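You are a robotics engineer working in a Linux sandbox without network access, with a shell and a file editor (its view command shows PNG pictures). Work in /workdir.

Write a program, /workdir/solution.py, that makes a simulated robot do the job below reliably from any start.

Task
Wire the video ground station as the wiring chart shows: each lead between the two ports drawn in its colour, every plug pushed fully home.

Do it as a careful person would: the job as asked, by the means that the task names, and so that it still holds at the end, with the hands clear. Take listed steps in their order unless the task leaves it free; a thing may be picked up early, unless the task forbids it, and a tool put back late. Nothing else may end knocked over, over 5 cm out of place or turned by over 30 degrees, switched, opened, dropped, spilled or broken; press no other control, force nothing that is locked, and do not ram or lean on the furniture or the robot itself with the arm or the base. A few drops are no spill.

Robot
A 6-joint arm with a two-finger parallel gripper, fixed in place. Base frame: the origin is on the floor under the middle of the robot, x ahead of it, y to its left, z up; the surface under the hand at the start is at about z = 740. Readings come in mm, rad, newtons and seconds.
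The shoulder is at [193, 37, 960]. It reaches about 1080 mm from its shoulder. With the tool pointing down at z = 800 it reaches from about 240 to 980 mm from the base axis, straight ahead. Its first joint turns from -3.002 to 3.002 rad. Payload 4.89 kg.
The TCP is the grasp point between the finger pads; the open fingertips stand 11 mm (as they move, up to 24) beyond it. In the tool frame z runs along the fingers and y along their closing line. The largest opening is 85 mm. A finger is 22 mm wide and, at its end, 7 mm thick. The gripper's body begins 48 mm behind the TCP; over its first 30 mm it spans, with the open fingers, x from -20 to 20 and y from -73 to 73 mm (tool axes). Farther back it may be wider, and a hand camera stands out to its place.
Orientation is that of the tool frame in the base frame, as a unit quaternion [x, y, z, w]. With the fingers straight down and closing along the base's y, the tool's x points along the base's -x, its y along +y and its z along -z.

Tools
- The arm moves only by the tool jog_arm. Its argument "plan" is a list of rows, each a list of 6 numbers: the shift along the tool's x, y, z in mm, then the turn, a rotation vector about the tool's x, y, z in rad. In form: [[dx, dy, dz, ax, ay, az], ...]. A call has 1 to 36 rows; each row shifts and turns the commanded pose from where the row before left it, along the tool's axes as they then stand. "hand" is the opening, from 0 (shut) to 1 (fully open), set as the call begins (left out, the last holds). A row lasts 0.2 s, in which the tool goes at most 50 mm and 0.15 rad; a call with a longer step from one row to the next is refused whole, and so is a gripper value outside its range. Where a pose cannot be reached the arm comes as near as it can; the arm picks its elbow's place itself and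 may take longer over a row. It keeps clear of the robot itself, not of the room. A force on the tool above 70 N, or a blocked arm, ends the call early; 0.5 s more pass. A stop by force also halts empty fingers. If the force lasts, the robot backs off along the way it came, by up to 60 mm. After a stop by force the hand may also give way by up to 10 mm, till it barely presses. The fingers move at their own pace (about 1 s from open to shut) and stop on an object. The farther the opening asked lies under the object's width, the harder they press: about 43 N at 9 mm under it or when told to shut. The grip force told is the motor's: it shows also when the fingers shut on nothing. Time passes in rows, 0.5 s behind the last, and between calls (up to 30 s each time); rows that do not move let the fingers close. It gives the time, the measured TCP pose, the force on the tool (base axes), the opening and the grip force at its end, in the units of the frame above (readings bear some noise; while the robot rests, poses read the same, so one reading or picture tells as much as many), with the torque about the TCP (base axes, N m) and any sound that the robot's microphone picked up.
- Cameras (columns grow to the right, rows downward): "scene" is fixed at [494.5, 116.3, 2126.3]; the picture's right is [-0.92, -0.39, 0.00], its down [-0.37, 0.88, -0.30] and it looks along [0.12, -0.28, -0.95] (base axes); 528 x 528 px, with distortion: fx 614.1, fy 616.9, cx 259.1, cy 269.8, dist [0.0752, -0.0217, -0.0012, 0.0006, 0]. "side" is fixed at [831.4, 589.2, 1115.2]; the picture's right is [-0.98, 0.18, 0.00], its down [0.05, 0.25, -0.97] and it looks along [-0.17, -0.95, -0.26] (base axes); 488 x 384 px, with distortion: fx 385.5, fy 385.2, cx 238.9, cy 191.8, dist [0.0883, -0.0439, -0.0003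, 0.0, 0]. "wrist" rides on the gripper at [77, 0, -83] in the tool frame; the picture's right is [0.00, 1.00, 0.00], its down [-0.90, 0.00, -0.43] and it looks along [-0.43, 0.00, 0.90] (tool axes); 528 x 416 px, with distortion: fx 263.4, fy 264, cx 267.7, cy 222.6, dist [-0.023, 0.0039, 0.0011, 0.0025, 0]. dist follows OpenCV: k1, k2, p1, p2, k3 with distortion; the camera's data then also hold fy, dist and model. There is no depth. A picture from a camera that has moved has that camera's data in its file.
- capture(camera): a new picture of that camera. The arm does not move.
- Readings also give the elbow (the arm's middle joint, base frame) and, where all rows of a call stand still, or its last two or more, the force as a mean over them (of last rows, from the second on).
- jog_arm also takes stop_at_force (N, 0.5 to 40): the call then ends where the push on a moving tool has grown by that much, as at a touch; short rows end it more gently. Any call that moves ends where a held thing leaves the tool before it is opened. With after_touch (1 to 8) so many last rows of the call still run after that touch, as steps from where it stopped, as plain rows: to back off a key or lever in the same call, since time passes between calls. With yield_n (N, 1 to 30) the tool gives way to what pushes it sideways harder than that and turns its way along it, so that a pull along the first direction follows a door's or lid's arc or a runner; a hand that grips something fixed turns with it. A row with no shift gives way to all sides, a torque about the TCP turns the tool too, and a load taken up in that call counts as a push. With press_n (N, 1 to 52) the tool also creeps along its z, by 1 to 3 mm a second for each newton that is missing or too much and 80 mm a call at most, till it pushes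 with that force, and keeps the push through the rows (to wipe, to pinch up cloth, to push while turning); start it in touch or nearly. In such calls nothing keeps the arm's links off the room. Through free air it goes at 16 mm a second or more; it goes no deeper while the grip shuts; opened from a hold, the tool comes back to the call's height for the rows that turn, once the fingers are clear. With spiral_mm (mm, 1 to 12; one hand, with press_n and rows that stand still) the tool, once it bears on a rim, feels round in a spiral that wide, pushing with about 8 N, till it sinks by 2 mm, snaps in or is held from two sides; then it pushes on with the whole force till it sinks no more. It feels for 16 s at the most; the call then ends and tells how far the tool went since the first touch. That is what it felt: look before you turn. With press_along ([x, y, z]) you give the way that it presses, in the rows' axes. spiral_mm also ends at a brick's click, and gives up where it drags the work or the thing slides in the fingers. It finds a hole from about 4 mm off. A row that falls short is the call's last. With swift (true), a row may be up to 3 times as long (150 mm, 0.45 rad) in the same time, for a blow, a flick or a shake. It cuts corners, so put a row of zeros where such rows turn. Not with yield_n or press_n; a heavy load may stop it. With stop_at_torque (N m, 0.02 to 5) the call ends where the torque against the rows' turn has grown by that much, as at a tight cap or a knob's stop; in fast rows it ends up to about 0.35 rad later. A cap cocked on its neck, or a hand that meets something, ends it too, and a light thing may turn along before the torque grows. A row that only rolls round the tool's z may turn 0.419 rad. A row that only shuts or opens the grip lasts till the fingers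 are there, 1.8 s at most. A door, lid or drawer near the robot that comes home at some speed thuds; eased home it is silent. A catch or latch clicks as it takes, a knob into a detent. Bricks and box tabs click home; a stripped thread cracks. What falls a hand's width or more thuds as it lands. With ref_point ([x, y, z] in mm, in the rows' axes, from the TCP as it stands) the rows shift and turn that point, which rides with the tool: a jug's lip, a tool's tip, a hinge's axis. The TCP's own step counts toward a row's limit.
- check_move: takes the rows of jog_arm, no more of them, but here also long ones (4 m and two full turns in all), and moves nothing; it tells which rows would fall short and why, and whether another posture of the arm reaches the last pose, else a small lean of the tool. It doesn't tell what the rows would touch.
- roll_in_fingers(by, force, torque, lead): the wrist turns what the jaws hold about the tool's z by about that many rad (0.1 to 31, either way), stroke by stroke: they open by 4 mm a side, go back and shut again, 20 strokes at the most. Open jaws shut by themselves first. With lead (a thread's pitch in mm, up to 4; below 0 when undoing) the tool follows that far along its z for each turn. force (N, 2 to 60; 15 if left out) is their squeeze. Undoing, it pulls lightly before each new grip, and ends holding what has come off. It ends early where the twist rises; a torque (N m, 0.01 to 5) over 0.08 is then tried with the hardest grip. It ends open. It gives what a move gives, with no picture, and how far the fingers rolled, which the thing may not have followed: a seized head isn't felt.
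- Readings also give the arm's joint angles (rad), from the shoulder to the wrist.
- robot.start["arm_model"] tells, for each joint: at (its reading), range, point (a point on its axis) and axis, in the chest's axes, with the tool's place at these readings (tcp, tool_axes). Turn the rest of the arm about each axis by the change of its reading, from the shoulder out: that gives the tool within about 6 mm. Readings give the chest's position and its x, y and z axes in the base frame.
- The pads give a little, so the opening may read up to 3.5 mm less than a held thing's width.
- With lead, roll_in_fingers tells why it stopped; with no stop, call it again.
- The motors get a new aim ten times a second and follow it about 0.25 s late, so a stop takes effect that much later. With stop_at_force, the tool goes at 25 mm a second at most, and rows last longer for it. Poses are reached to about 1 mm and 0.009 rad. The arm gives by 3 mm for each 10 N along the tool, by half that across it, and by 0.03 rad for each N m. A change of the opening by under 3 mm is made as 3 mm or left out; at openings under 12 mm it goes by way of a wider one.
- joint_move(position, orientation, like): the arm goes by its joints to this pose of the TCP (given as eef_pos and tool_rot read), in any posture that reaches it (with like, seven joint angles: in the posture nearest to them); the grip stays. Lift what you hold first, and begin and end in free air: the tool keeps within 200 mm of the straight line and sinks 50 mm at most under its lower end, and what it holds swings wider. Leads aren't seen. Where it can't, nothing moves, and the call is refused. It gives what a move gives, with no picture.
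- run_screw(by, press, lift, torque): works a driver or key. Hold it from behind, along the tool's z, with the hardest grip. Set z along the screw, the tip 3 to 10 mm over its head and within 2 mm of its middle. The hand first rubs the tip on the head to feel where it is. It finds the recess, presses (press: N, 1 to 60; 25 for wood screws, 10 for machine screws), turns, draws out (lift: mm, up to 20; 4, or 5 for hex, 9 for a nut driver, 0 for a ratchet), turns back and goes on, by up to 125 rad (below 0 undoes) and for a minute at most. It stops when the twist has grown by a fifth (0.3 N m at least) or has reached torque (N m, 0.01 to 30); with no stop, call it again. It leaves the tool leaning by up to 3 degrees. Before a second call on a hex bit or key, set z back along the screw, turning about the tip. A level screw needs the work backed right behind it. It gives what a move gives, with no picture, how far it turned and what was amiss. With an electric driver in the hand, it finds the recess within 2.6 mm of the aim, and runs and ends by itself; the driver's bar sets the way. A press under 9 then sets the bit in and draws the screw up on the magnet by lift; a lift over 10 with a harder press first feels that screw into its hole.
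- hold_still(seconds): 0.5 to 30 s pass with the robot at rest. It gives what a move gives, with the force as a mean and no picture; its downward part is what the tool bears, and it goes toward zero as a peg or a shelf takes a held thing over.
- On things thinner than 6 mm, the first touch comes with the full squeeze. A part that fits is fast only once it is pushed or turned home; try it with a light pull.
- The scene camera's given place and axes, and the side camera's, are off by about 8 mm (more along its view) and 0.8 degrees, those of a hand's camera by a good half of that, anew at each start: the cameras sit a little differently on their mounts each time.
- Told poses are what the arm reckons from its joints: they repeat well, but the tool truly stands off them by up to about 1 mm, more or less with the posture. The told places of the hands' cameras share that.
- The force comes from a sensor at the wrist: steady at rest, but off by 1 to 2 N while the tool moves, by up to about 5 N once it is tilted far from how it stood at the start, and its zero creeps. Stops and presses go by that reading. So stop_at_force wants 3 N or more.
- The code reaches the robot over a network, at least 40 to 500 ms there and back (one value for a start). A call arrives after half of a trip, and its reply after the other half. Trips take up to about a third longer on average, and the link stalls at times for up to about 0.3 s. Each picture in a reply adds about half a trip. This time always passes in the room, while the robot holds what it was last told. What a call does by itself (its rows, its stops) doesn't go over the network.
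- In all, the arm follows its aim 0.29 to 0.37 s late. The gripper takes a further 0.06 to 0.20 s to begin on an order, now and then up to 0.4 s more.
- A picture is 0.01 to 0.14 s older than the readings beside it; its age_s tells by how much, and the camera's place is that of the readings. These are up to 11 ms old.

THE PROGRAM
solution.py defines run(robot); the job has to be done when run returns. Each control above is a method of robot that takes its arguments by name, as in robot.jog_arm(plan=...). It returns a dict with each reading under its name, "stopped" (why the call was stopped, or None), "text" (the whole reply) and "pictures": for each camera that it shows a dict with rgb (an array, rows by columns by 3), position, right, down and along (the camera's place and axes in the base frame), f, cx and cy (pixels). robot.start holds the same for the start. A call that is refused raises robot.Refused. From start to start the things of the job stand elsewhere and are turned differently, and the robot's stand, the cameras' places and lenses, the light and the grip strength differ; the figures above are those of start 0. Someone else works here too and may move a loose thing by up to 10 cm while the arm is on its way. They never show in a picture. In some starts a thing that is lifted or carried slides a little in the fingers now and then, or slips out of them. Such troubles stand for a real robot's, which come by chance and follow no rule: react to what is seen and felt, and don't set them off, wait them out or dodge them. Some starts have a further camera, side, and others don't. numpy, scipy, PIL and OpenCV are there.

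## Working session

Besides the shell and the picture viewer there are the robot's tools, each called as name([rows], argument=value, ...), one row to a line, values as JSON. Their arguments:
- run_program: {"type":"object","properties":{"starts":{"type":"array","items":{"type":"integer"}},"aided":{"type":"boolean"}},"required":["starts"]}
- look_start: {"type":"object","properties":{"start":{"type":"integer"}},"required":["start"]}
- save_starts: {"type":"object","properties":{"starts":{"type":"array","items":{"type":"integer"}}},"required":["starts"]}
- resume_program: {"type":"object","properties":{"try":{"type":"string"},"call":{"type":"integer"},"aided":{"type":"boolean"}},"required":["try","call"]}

Start 0 reads:
clock: 0.0
eef_pos: [307.4, -384.9, 1039.1]
tool_rot: [0.001, 1.0, 0.001, 0.0]
force: [0.0, 0.0, 0.0]
torque: [0.0, 0.0, 0.0]
width: 85.3
grip_force: 0.2
joint angles: [-1.297, -0.098, 0.0, 1.93, 1.833, 1.569, -1.297]
elbow: [55.9, 41.9, 1383.0]
chest position: [-0.1, 0.1, 959.9]
chest axes: [[1.0, 0.0, 0.0], [0.0, 1.0, 0.0], [0.0, 0.0, 1.0]]
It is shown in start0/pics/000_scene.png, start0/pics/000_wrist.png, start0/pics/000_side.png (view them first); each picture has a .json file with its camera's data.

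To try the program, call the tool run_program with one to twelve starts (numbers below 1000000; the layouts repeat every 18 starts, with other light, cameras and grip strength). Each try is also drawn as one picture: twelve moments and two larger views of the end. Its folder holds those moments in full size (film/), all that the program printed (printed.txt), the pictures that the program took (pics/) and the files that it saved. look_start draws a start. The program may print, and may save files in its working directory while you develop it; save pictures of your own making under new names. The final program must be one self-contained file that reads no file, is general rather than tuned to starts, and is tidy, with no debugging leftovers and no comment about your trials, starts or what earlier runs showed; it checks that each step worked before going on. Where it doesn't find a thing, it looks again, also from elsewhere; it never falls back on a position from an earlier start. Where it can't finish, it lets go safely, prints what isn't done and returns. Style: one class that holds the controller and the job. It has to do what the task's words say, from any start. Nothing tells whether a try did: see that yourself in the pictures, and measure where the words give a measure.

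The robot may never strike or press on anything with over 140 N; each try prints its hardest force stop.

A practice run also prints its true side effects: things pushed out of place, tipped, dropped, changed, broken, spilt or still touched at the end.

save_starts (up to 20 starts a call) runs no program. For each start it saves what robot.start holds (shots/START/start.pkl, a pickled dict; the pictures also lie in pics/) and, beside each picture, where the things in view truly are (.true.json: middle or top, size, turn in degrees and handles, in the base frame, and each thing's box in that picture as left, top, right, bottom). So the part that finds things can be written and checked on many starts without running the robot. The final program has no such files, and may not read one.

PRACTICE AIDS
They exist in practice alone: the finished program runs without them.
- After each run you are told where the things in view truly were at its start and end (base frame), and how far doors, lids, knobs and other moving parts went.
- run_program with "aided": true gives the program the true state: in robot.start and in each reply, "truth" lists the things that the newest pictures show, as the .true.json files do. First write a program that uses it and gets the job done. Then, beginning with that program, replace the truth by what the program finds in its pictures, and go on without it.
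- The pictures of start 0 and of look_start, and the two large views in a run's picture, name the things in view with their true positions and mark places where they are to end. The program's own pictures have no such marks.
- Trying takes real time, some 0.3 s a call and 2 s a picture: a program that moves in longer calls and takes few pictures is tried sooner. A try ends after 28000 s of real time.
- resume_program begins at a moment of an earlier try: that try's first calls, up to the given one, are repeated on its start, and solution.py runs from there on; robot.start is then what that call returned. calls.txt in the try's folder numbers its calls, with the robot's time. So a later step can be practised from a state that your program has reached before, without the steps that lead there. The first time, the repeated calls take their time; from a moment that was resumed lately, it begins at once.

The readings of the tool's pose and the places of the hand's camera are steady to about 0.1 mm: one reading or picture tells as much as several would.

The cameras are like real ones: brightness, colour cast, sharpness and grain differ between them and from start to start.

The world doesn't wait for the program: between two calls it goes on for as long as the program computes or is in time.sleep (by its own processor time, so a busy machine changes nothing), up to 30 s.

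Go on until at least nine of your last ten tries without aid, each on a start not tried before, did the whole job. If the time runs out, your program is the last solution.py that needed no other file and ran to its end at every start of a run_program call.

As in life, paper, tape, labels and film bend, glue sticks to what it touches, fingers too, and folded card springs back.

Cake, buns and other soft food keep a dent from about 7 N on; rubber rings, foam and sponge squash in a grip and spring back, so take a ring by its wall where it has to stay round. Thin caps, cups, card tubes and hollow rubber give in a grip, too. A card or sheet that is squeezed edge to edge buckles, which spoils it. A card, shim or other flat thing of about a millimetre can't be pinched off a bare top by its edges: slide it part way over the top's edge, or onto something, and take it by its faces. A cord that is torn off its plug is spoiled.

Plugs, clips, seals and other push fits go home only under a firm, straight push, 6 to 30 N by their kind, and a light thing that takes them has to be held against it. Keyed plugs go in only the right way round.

```bash
cd /workdir; ls -laR . | head -50; cat start0/pics/*.json; nproc; free -g; python3 -c "import cv2, scipy, numpy; print(cv2.__version__, scipy.__version__, numpy.__version__)"
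```

```text
.:
total 16
drwxr-xr-x  4 agent agent 4096 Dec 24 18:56 .
drwxr-xr-x 22 root  root  4096 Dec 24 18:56 ..
drwxr-xr-x  2 agent agent 4096 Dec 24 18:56 pics
drwxr-xr-x  3 agent agent 4096 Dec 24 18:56 start0

./pics:
total 8
drwxr-xr-x 2 agent agent 4096 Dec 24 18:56 .
drwxr-xr-x 4 agent agent 4096 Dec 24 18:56 ..

./start0:
total 12
drwxr-xr-x 3 agent agent 4096 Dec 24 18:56 .
drwxr-xr-x 4 agent agent 4096 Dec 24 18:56 ..
drwxr-xr-x 2 agent agent 4096 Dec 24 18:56 pics

./start0/pics:
total 1136
drwxr-xr-x 2 agent agent   4096 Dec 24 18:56 .
drwxr-xr-x 3 agent agent   4096 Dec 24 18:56 ..
-rw-r--r-- 1 agent agent    275 Jan  1  1970 000_scene.json
-rw-r--r-- 1 agent agent 475657 Jan  1  1970 000_scene.png
-rw-r--r-- 1 agent agent    270 Jan  1  1970 000_side.json
-rw-r--r-- 1 agent agent 326583 Jan  1  1970 000_side.png
-rw-r--r-- 1 agent agent    272 Jan  1  1970 000_wrist.json
-rw-r--r-- 1 agent agent 332675 Jan  1  1970 000_wrist.png
{"position": [494.5, 116.3, 2126.3], "right": [-0.9221, -0.3869, 0.0], "down": [-0.3692, 0.8799, -0.2993], "along": [0.1158, -0.276, -0.9542], "f": 614.1, "cx": 259.1, "cy": 269.8, "fy": 616.9, "dist": [0.0752, -0.0217, -0.0012, 0.0006, 0], "model": "radial", "age_s": 0.057}{"position": [831.4, 589.2, 1115.2], "right": [-0.984, 0.1782, 0.0], "down": [0.046, 0.2537, -0.9662], "along": [-0.1722, -0.9507, -0.2578], "f": 385.5, "cx": 238.9, "cy": 191.8, "fy": 385.2, "dist": [0.0883, -0.0439, -0.0003, 0.0, 0], "model": "radial", "age_s": 0.076}{"position": [230.7, -384.8, 1122.5], "right": [-0.0003, 1.0, 0.0018], "down": [0.9019, -0.0006, 0.4318], "along": [0.4318, 0.0018, -0.9019], "f": 263.4, "cx": 267.7, "cy": 222.6, "fy": 264.0, "dist": [-0.023, 0.0039, 0.0011, 0.0025, 0], "model": "radial", "age_s": 0.045}2
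               total        used        free      shared  buff/cache   available
Mem:               3           0           3           0           0           3
Swap:              0           0           0
4.12.0 1.16.1 2.3.5
```

View /workdir/start0/pics/000_scene.png

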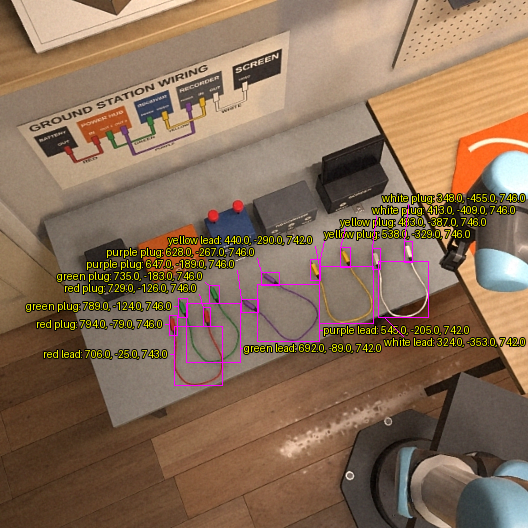

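View /workdir/start0/pics/000_wrist.png

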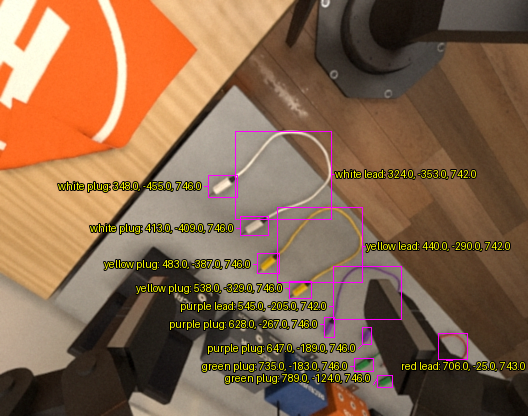

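View /workdir/start0/pics/000_side.png

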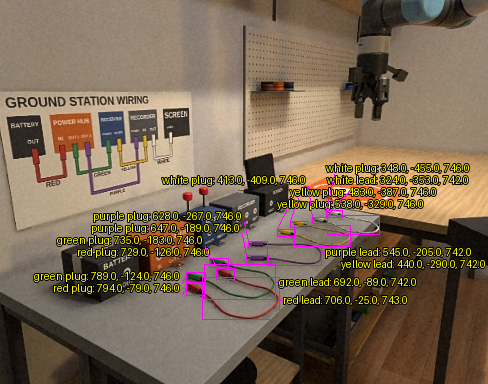

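save_starts(starts=[0,1,2,3,4,5,6,7,8,9,10,11,12,13,14,15,16,17])

```text
shots/0: start.pkl, pics/000_scene.true.json, pics/000_wrist.true.json, pics/000_side.true.json
shots/1: start.pkl, pics/000_scene.true.json, pics/000_wrist.true.json, pics/000_side.true.json
shots/2: start.pkl, pics/000_scene.true.json, pics/000_wrist.true.json, pics/000_side.true.json
shots/3: start.pkl, pics/000_scene.true.json, pics/000_wrist.true.json, pics/000_side.true.json
shots/4: start.pkl, pics/000_scene.true.json, pics/000_wrist.true.json, pics/000_side.true.json
shots/5: start.pkl, pics/000_scene.true.json, pics/000_wrist.true.json, pics/000_side.true.json
shots/6: start.pkl, pics/000_scene.true.json, pics/000_wrist.true.json, pics/000_side.true.json
shots/7: start.pkl, pics/000_scene.true.json, pics/000_wrist.true.json, pics/000_side.true.json
shots/8: start.pkl, pics/000_scene.true.json, pics/000_wrist.true.json, pics/000_side.true.json
shots/9: start.pkl, pics/000_scene.true.json, pics/000_wrist.true.json, pics/000_side.true.json
shots/10: start.pkl, pics/000_scene.true.json, pics/000_wrist.true.json, pics/000_side.true.json
shots/11: start.pkl, pics/000_scene.true.json, pics/000_wrist.true.json, pics/000_side.true.json
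shots/12: start.pkl, pics/000_scene.true.json, pics/000_wrist.true.json, pics/000_side.true.json
shots/13: start.pkl, pics/000_scene.true.json, pics/000_wrist.true.json, pics/000_side.true.json
shots/14: start.pkl, pics/000_scene.true.json, pics/000_wrist.true.json, pics/000_side.true.json
shots/15: start.pkl, pics/000_scene.true.json, pics/000_wrist.true.json, pics/000_side.true.json
shots/16: start.pkl, pics/000_scene.true.json, pics/000_wrist.true.json, pics/000_side.true.json
shots/17: start.pkl, pics/000_scene.true.json, pics/000_wrist.true.json, pics/000_side.true.json
```

```bash
cd /workdir; ls -R shots | head -30; ls pics | head; cat shots/0/pics/*scene.true.json 2>/dev/null
```

```text
shots:
0
1
10
11
12
13
14
15
16
17
2
3
4
5
6
7
8
9

shots/0:
pics
start.pkl

shots/0/pics:
000_scene.json
000_scene.png
000_scene.true.json
000_side.json
000_side.png
{"time_s": 0.0, "things": [{"name": "red lead", "centre": [706.0, -25.0, 743.0], "corners": [[649.0, -17.0, 745.0], [717.0, -108.0, 746.0], [781.0, -62.0, 746.0], [712.0, 29.0, 742.0]], "top_z": 746.0, "box": [174, 326, 222, 385]}, {"name": "red plug", "centre": [794.0, -79.0, 746.0], "size": [13.0, 11.0, 48.0], "yaw": -144.0, "tilt": 90, "foot_top_z": [740.0, 751.0], "box": [169, 315, 177, 335]}, {"name": "red plug", "centre": [729.0, -126.0, 746.0], "size": [13.0, 11.0, 48.0], "yaw": -145.0, "tilt": 90, "foot_top_z": [740.0, 751.0], "box": [203, 307, 210, 326]}, {"name": "green lead", "centre": [692.0, -89.0, 742.0], "corners": [[686.0, -33.0, 742.0], [639.0, -93.0, 742.0], [719.0, -168.0, 746.0], [773.0, -109.0, 746.0]], "top_z": 746.0, "box": [186, 303, 240, 362]}, {"name": "green plug", "centre": [789.0, -124.0, 746.0], "size": [13.0, 11.0, 48.0], "yaw": -132.0, "tilt": 90, "foot_top_z": [740.0, 751.0], "box":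 [178, 298, 187, 317]}, {"name": "green plug", "centre": [735.0, -183.0, 746.0], "size": [13.0, 11.0, 48.0], "yaw": -132.0, "tilt": 90, "foot_top_z": [740.0, 751.0], "box": [209, 285, 219, 303]}, {"name": "purple lead", "centre": [545.0, -205.0, 742.0], "corners": [[520.0, -153.0, 742.0], [493.0, -232.0, 742.0], [607.0, -262.0, 746.0], [626.0, -184.0, 746.0]], "top_z": 746.0, "box": [257, 284, 319, 341]}, {"name": "purple plug", "centre": [647.0, -189.0, 746.0], "size": [13.0, 11.0, 48.0], "yaw": -104.0, "tilt": 90, "foot_top_z": [740.0, 751.0], "box": [241, 299, 258, 312]}, {"name": "purple plug", "centre": [628.0, -267.0, 746.0], "size": [13.0, 11.0, 48.0], "yaw": -104.0, "tilt": 90, "foot_top_z": [740.0, 751.0], "box": [261, 272, 279, 285]}, {"name": "yellow lead", "centre": [440.0, -290.0, 742.0], "corners": [[445.0, -232.0, 742.0], [382.0, -287.0, 742.0], [465.0, -370.0, 746.0], [521.0, -312.0, 746.0]], "top_z": 746.0, "box": [319, 266, 373, 323]}, {"name": "yellow plug", "centre": [538.0, -329.0, 746.0], "size": [13.0, 11.0, 52.0], "yaw": -134.0, "tilt": 90, "foot_top_z": [740.0, 751.0], "box": [310, 259, 320, 280]}, {"name": "yellow plug", "centre": [483.0, -387.0, 746.0], "size": [13.0, 11.0, 52.0], "yaw": -134.0, "tilt": 90, "foot_top_z": [740.0, 751.0], "box": [340, 247, 350, 267]}, {"name": "white lead", "centre": [324.0, -353.0, 742.0], "corners": [[271.0, -345.0, 741.0], [334.0, -436.0, 746.0], [399.0, -389.0, 746.0], [330.0, -296.0, 741.0]], "top_z": 746.0, "box": [378, 261, 428, 317]}, {"name": "white plug", "centre": [413.0, -409.0, 746.0], "size": [13.0, 11.0, 52.0], "yaw": -145.0, "tilt": 90, "foot_top_z": [740.0, 751.0], "box": [372, 248, 380, 269]}, {"name": "white plug", "centre": [348.0, -455.0, 746.0], "size": [13.0, 11.0, 52.0], "yaw": -145.0, "tilt":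 90, "foot_top_z": [740.0, 751.0], "box": [404, 241, 412, 262]}]}
```

```bash
cd /workdir; cat > mont.py <<'E'
import sys, cv2, numpy as np
def mont(files, cols, scale, out):
    ims=[cv2.imread(f) for f in files]
    h=max(i.shape[0] for i in ims); w=max(i.shape[1] for i in ims)
    rows=(len(ims)+cols-1)//cols
    M=np.zeros((rows*h,cols*w,3),np.uint8)
    for k,i in enumerate(ims):
        M[k//cols*h:k//cols*h+i.shape[0],k%cols*w:k%cols*w+i.shape[1]]=i
    M=cv2.resize(M,None,fx=scale,fy=scale,interpolation=cv2.INTER_CUBIC if scale>1 else cv2.INTER_AREA)
    cv2.imwrite(out,M)
if __name__=='__main__':
    mont(sys.argv[4:],int(sys.argv[2]),float(sys.argv[3]),sys.argv[1])
E
mkdir -p v; python3 mont.py v/a.png 3 1 shots/{0,1,2,3,4,5,6,7,8}/pics/000_scene.png; python3 mont.py v/b.png 3 1 shots/{9,10,11,12,13,14,15,16,17}/pics/000_scene.png
python3 - <<'E'
import pickle
s=pickle.load(open('shots/0/start.pkl','rb'))
for k,v in s.items():
    if k=='pictures':
        for c,p in v.items(): print(c,{a:(b if a!='rgb' else b.shape) for a,b in p.items()})
    else: print(k,v)
for i in range(18):
    s=pickle.load(open(f'shots/{i}/start.pkl','rb'))
    print(i,s['eef_pos'],s['tool_rot'],[ (c,p['position'],p['rgb'].shape,p['f']) for c,p in s['pictures'].items()])
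E
```

```text
stopped None
text clock: 0.0
eef_pos: [307.4, -384.9, 1039.1]
tool_rot: [0.001, 1.0, 0.001, 0.0]
force: [0.0, 0.0, 0.0]
torque: [0.0, 0.0, 0.0]
width: 85.3
grip_force: 0.2
joint angles: [-1.297, -0.098, 0.0, 1.93, 1.833, 1.569, -1.297]
elbow: [55.9, 41.9, 1383.0]
chest position: [-0.1, 0.1, 959.9]
chest axes: [[1.0, 0.0, 0.0], [0.0, 1.0, 0.0], [0.0, 0.0, 1.0]]
clock 0.0
eef_pos [307.4, -384.9, 1039.1]
tool_rot [0.001, 1.0, 0.001, 0.0]
force [0.0, 0.0, 0.0]
torque [0.0, 0.0, 0.0]
width 85.3
grip_force 0.2
joint angles [-1.297, -0.098, 0.0, 1.93, 1.833, 1.569, -1.297]
elbow [55.9, 41.9, 1383.0]
chest position [-0.1, 0.1, 959.9]
chest axes [[1.0, 0.0, 0.0], [0.0, 1.0, 0.0], [0.0, 0.0, 1.0]]
scene {'position': array([ 494.5,  116.3, 2126.3]), 'right': array([-0.9221, -0.3869,  0.    ]), 'down': array([-0.3692,  0.8799, -0.2993]), 'along': array([ 0.1158, -0.276 , -0.9542]), 'f': 614.1, 'cx': 259.1, 'cy': 269.8, 'fy': 616.9, 'dist': array([ 0.0752, -0.0217, -0.0012,  0.0006,  0.    ]), 'model': 'radial', 'age_s': 0.057, 'rgb': (528, 528, 3)}
wrist {'position': array([ 230.7, -384.8, 1122.5]), 'right': array([-3.0e-04,  1.0e+00,  1.8e-03]), 'down': array([ 9.019e-01, -6.000e-04,  4.318e-01]), 'along': array([ 0.4318,  0.0018, -0.9019]), 'f': 263.4, 'cx': 267.7, 'cy': 222.6, 'fy': 264.0, 'dist': array([-0.023 ,  0.0039,  0.0011,  0.0025,  0.    ]), 'model': 'radial', 'age_s': 0.045, 'rgb': (416, 528, 3)}
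side {'position': array([ 831.4,  589.2, 1115.2]), 'right': array([-0.984 ,  0.1782,  0.    ]), 'down': array([ 0.046 ,  0.2537, -0.9662]), 'along': array([-0.1722, -0.9507, -0.2578]), 'f': 385.5, 'cx': 238.9, 'cy': 191.8, 'fy': 385.2, 'dist': array([ 0.0883, -0.0439, -0.0003,  0.    ,  0.    ]), 'model': 'radial', 'age_s': 0.076, 'rgb': (384, 488, 3)}
arm_model {'at': [-1.29765, -0.09704, 0.0, 1.93016, 1.83225, 1.56975, -1.29661], 'range': [[-2.96706, 2.96706], [-1.65806, 1.95477], [0.0, 0.0], [0.03491, 2.86234], [-1.15192, 4.76475], [-2.96706, 2.96706], [-3.05433, 3.05433]], 'point': [[60.0, 0.0, 0.0], [192.9, 37.2, 0.0], [192.9, 37.2, 0.0], [55.6, 41.5, 423.0], [157.8, -323.0, 321.3], [280.1, -288.7, 321.3], [307.1, -384.9, 221.2]], 'axis': [[0.0, 0.0, 1.0], [0.9629, 0.2698, 0.0], [0.0, 0.0, 0.0], [0.9629, 0.2698, 0.0], [-0.9629, -0.2698, 0.0], [-0.2698, 0.9629, 0.001], [0.0008, 0.0012, -1.0]], 'slides': [False, False, False, False, False, False, False], 'tcp': [307.2, -384.7, 79.2], 'tool_axes': [[-1.0, 0.001, -0.0008], [0.001, 1.0, 0.0012], [0.0008, 0.0012, -1.0]]}
0 [307.4, -384.9, 1039.1] [0.001, 1.0, 0.001, 0.0] [('scene', array([ 494.5,  116.3, 2126.3]), (528, 528, 3), 614.1), ('wrist', array([ 230.7, -384.8, 1122.5]), (416, 528, 3), 263.4), ('side', array([ 831.4,  589.2, 1115.2]), (384, 488, 3), 385.5)]
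1 [504.4, -321.3, 1113.9] [0.0, 1.0, 0.0, 0.0] [('scene', array([ 693. , -220.9, 1807.6]), (528, 528, 3), 397.9), ('wrist', array([ 427.7, -321.1, 1197.4]), (416, 528, 3), 263.4), ('side', array([-499.3, -553.8, 1146. ]), (384, 488, 3), 514.7)]
2 [554.9, -281.7, 1017.4] [0.001, 1.0, 0.001, 0.0] [('scene', array([ 507.9, -478.9, 1785.7]), (528, 528, 3), 433.7), ('wrist', array([ 478. , -281.2, 1100.9]), (416, 528, 3), 263.4), ('side', array([-123.3, -358.6, 1205.1]), (384, 488, 3), 429.3)]
3 [559.9, 12.1, 1046.1] [0.0, 1.0, 0.0, -0.001] [('scene', array([ 5.6240e+02, -7.0000e-01,  1.7422e+03]), (528, 528, 3), 417.2), ('wrist', array([ 482.6,   12. , 1129.8]), (416, 528, 3), 263.4), ('side', array([ 822.6,  512.6, 1203.6]), (384, 488, 3), 387.5)]
4 [526.6, -153.3, 1096.1] [0.0, 1.0, 0.0, -0.001] [('scene', array([ 578.9, -213.4, 1803.9]), (528, 528, 3), 378.1), ('wrist', array([ 449.4, -153.5, 1179.8]), (416, 528, 3), 263.4), ('side', array([-558.5, -456.9, 1291.6]), (384, 488, 3), 514.7)]
5 [417.7, -245.1, 1038.2] [0.0, 1.0, 0.0, 0.0] [('scene', array([ 429.7, -316.3, 1803.5]), (528, 528, 3), 400.3), ('wrist', array([ 340.6, -245. , 1121.7]), (416, 528, 3), 263.4), ('side', array([ 700.2,  508.9, 1188.1]), (384, 488, 3), 386.2)]
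6 [536.5, 159.9, 1081.4] [0.0, 1.0, 0.0, -0.001] [('scene', array([ 306.7,  -35.8, 1808.9]), (528, 528, 3), 532.8), ('wrist', array([ 460.4,  160. , 1165. ]), (416, 528, 3), 263.4), ('side', array([-313.2, -740.5, 1111.6]), (384, 488, 3), 457.6)]
7 [217.2, -425.8, 1080.8] [0.0, 1.0, 0.0, 0.0] [('scene', array([ 389.6,  -92.3, 1764.5]), (528, 528, 3), 471.0), ('wrist', array([ 140.2, -425.3, 1164. ]), (416, 528, 3), 263.4), ('side', array([ 692.1,  519.4, 1224.7]), (384, 488, 3), 396.1)]
8 [429.6, -432.9, 1112.0] [0.0, 1.0, 0.0, 0.0] [('scene', array([ 590. , -335.4, 1827.5]), (528, 528, 3), 416.4), ('wrist', array([ 352.6, -432.5, 1195.2]), (416, 528, 3), 263.4), ('side', array([ -90.6, -689.9, 1143.8]), (384, 488, 3), 449.1)]
9 [325.9, -547.2, 1058.5] [0.0, 1.0, 0.0, 0.0] [('scene', array([ 593.4,   39.1, 1780.2]), (528, 528, 3), 419.8), ('wrist', array([ 248.6, -547.2, 1142.2]), (416, 528, 3), 263.4), ('side', array([-185.4, -786.1, 1134.7]), (384, 488, 3), 453.9)]
10 [249.1, -569.8, 1024.1] [0.0, 1.0, 0.0, 0.0] [('scene', array([ 575.5, -120.8, 2190.6]), (528, 528, 3), 640.5), ('wrist', array([ 172.1, -570. , 1107.7]), (416, 528, 3), 263.4), ('side', array([ 831.6, 1162.7, 1505.1]), (384, 488, 3), 514.7)]
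11 [207.6, -441.2, 1113.0] [-0.001, 1.0, -0.001, 0.0] [('scene', array([ 450.1,  -42.3, 1789.7]), (528, 528, 3), 388.4), ('wrist', array([ 130.7, -441.4, 1196.5]), (416, 528, 3), 263.4), ('side', array([-378.4, -543.1, 1113.7]), (384, 488, 3), 454.7)]
12 [604.0, -220.1, 1067.8] [-0.001, 1.0, -0.001, 0.001] [('scene', array([ 486.9, -415.9, 1782.2]), (528, 528, 3), 414.7), ('wrist', array([ 526.9, -219.8, 1151. ]), (416, 528, 3), 263.4), ('side', array([  -8.6, -740.8, 1268.1]), (384, 488, 3), 387.8)]
13 [263.9, -377.8, 1063.9] [0.0, 1.0, -0.001, 0.0] [('scene', array([ 525.8,   65.2, 1763.3]), (528, 528, 3), 397.2), ('wrist', array([ 186.8, -377.8, 1147.5]), (416, 528, 3), 263.4), ('side', array([-219.7, -251.4, 1195.8]), (384, 488, 3), 490.9)]
14 [434.2, -86.0, 1061.0] [-0.001, 1.0, 0.0, 0.0] [('scene', array([ 555. , -295.8, 1823.2]), (528, 528, 3), 412.7), ('wrist', array([ 357.5,  -86.2, 1144.5]), (416, 528, 3), 263.4), ('side', array([-502.9, -580.8, 1375.9]), (384, 488, 3), 514.7)]
15 [567.4, -164.7, 1081.2] [0.0, 1.0, 0.0, 0.0] [('scene', array([ 588.3, -306.9, 1831. ]), (528, 528, 3), 439.5), ('wrist', array([ 490.5, -164.6, 1164.8]), (416, 528, 3), 263.4), ('side', array([-228. , -577.9, 1187.3]), (384, 488, 3), 438.8)]
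16 [574.8, -97.6, 1098.2] [0.0, 1.0, 0.0, 0.001] [('scene', array([ 786.6,  -14.9, 1786.7]), (528, 528, 3), 440.1), ('wrist', array([ 497.5,  -97.6, 1181.4]), (416, 528, 3), 263.4), ('side', array([ 807.5,  582. , 1178.9]), (384, 488, 3), 383.2)]
17 [377.3, -306.3, 1064.6] [-0.001, 1.0, 0.0, 0.0] [('scene', array([ 435.9, -355. , 1813.8]), (528, 528, 3), 420.1), ('wrist', array([ 300.8, -306.2, 1148.1]), (416, 528, 3), 263.4), ('side', array([ 722.3,  429.3, 1228.7]), (384, 488, 3), 383.1)]
```

View /workdir/v/a.png

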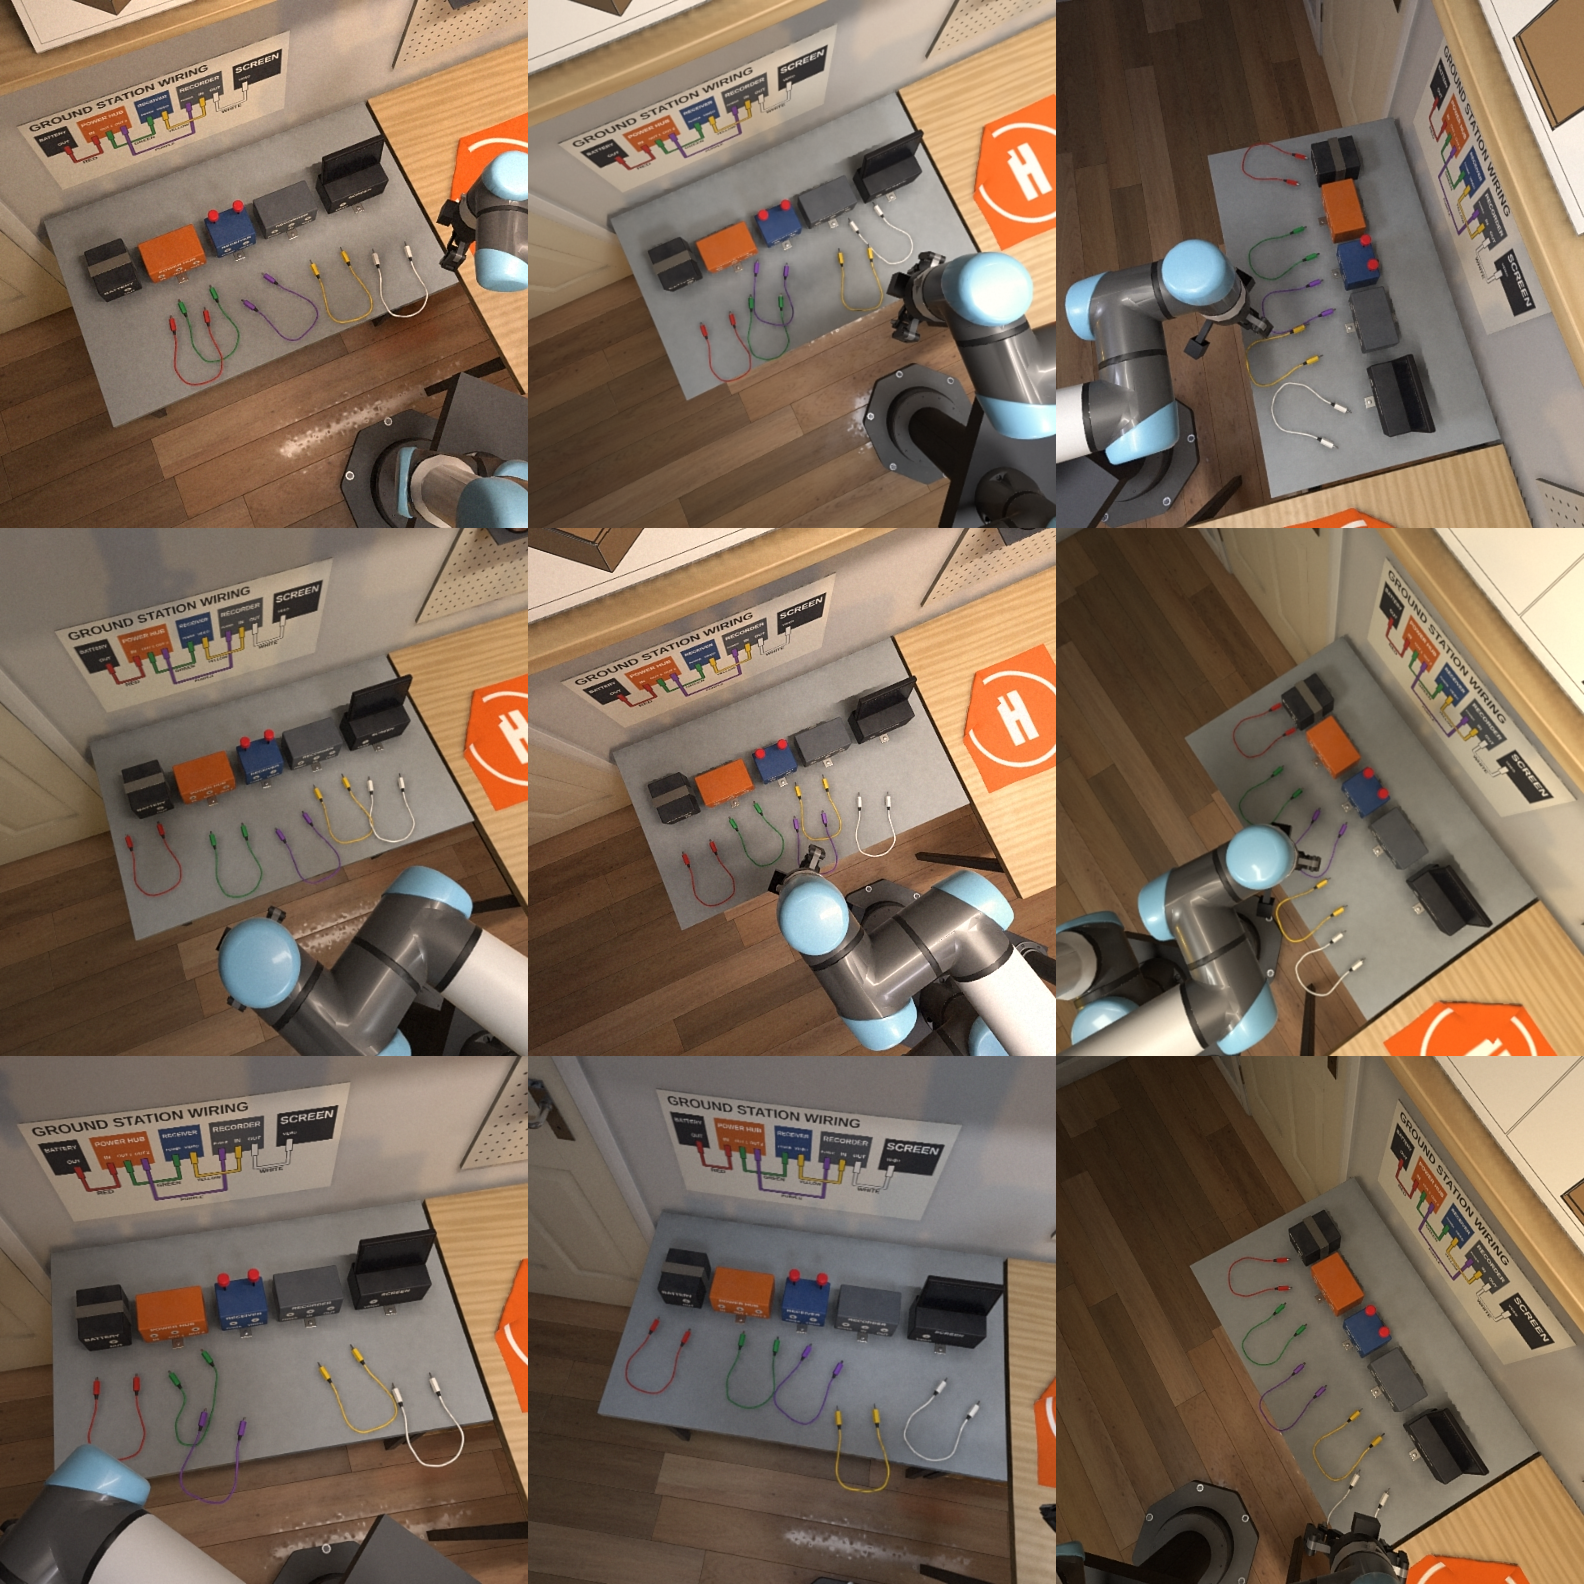

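View /workdir/v/b.png

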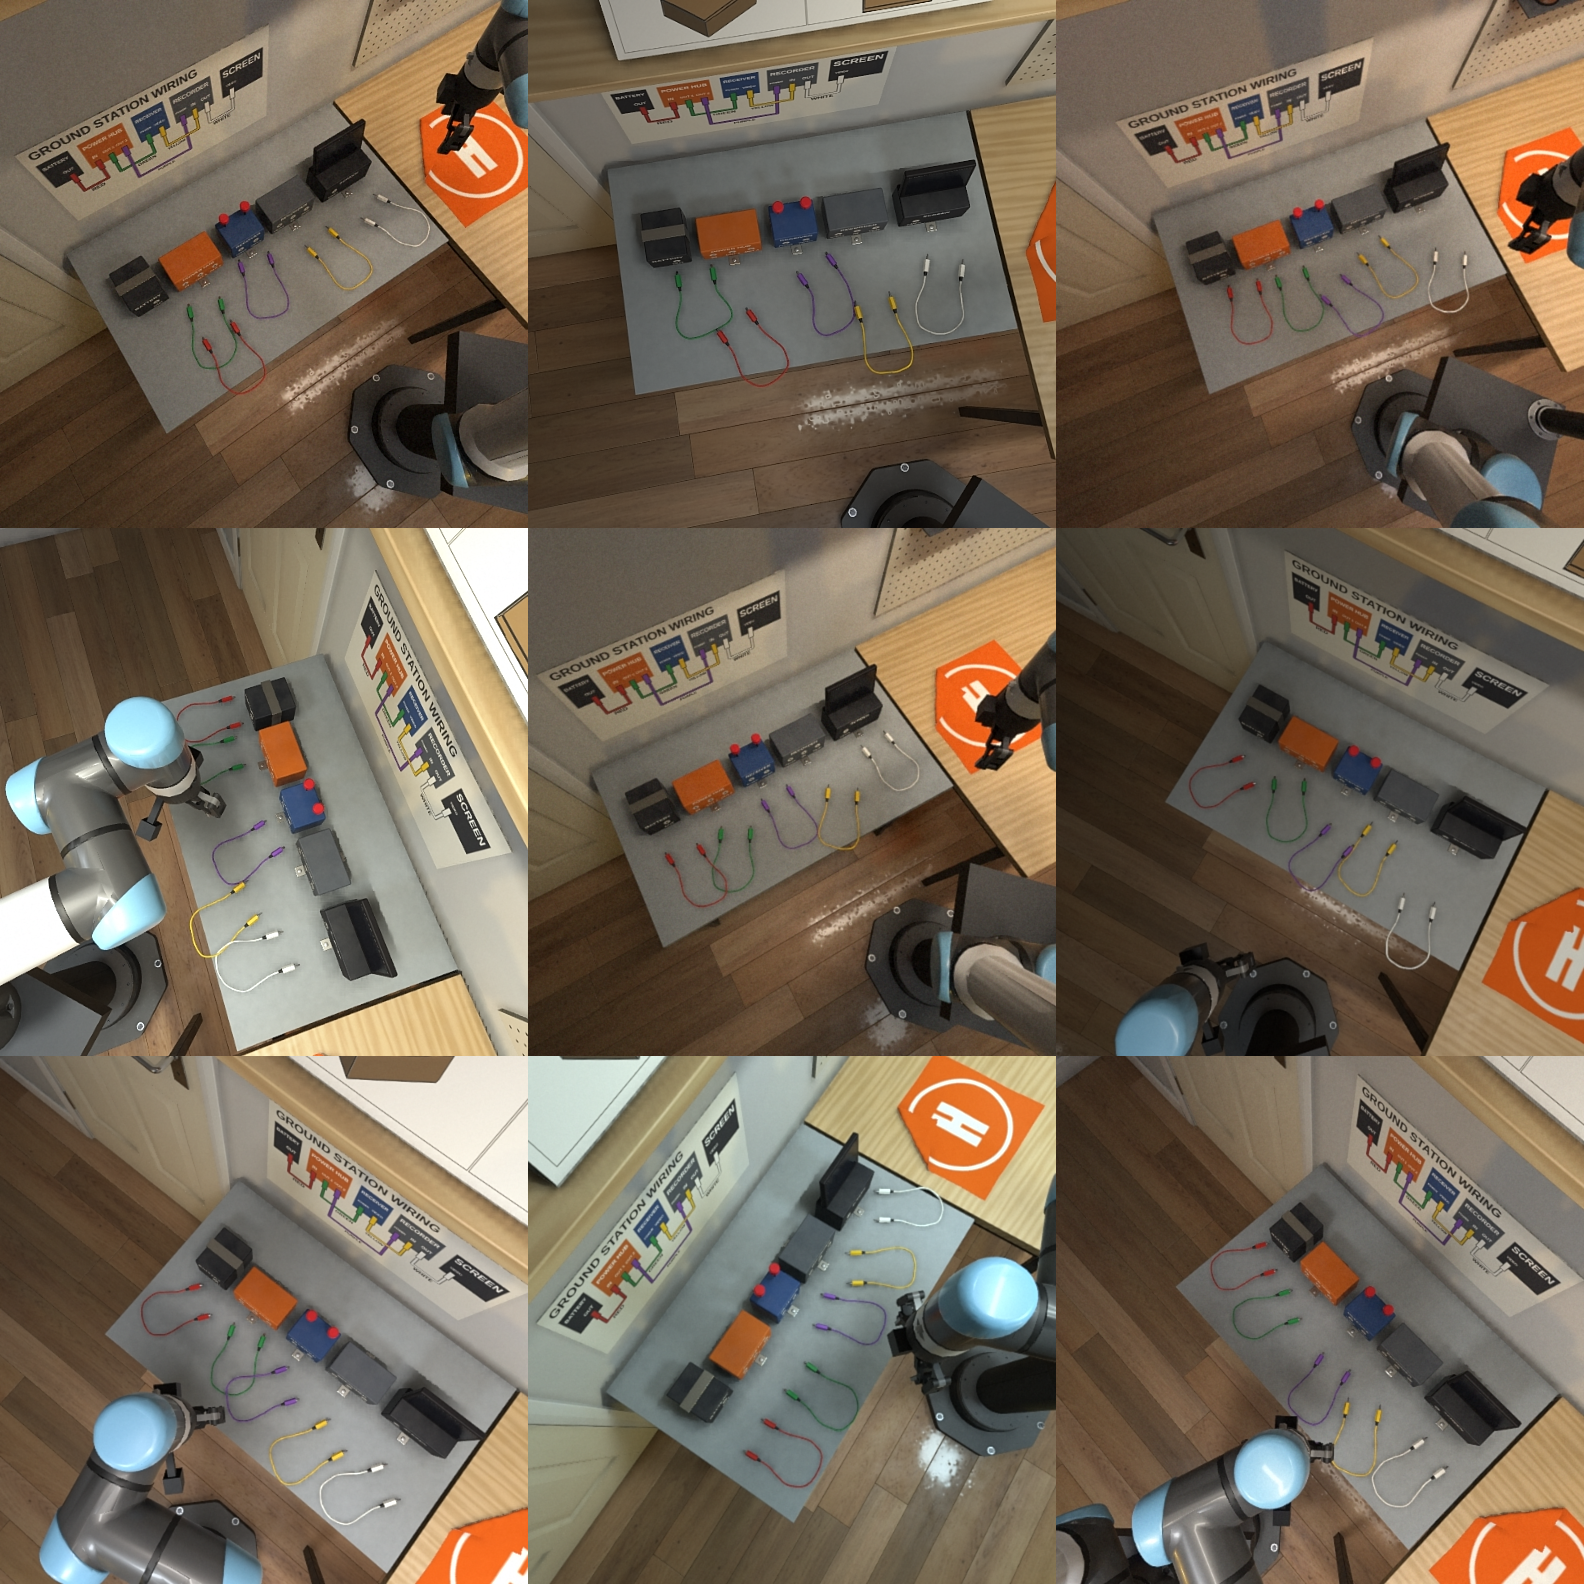

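```bash
cd /workdir; python3 mont.py v/a.png 4 1 shots/{0,1,2,3,4,5,6,7,8,9,10,11,12,13,14,15}/pics/000_side.png; python3 - <<'E'
import cv2
i=cv2.imread('shots/6/pics/000_scene.png')[20:330,20:450]
cv2.imwrite('v/b.png',cv2.resize(i,None,fx=3.5,fy=3.5,interpolation=cv2.INTER_CUBIC))
E
python3 - <<'E'
import json,glob
names=set()
for f in glob.glob('shots/*/pics/*.true.json'):
    for t in json.load(open(f))['things']: names.add((t['name'],str(t.get('size'))))
print(names)
E
```

```text
{('white plug', '[13.0, 11.0, 52.0]'), ('red lead', 'None'), ('red plug', '[13.0, 11.0, 48.0]'), ('yellow lead', 'None'), ('purple lead', 'None'), ('green lead', 'None'), ('green plug', '[13.0, 11.0, 48.0]'), ('yellow plug', '[13.0, 11.0, 52.0]'), ('landing pad', 'None'), ('white lead', 'None'), ('purple plug', '[13.0, 11.0, 48.0]')}
```

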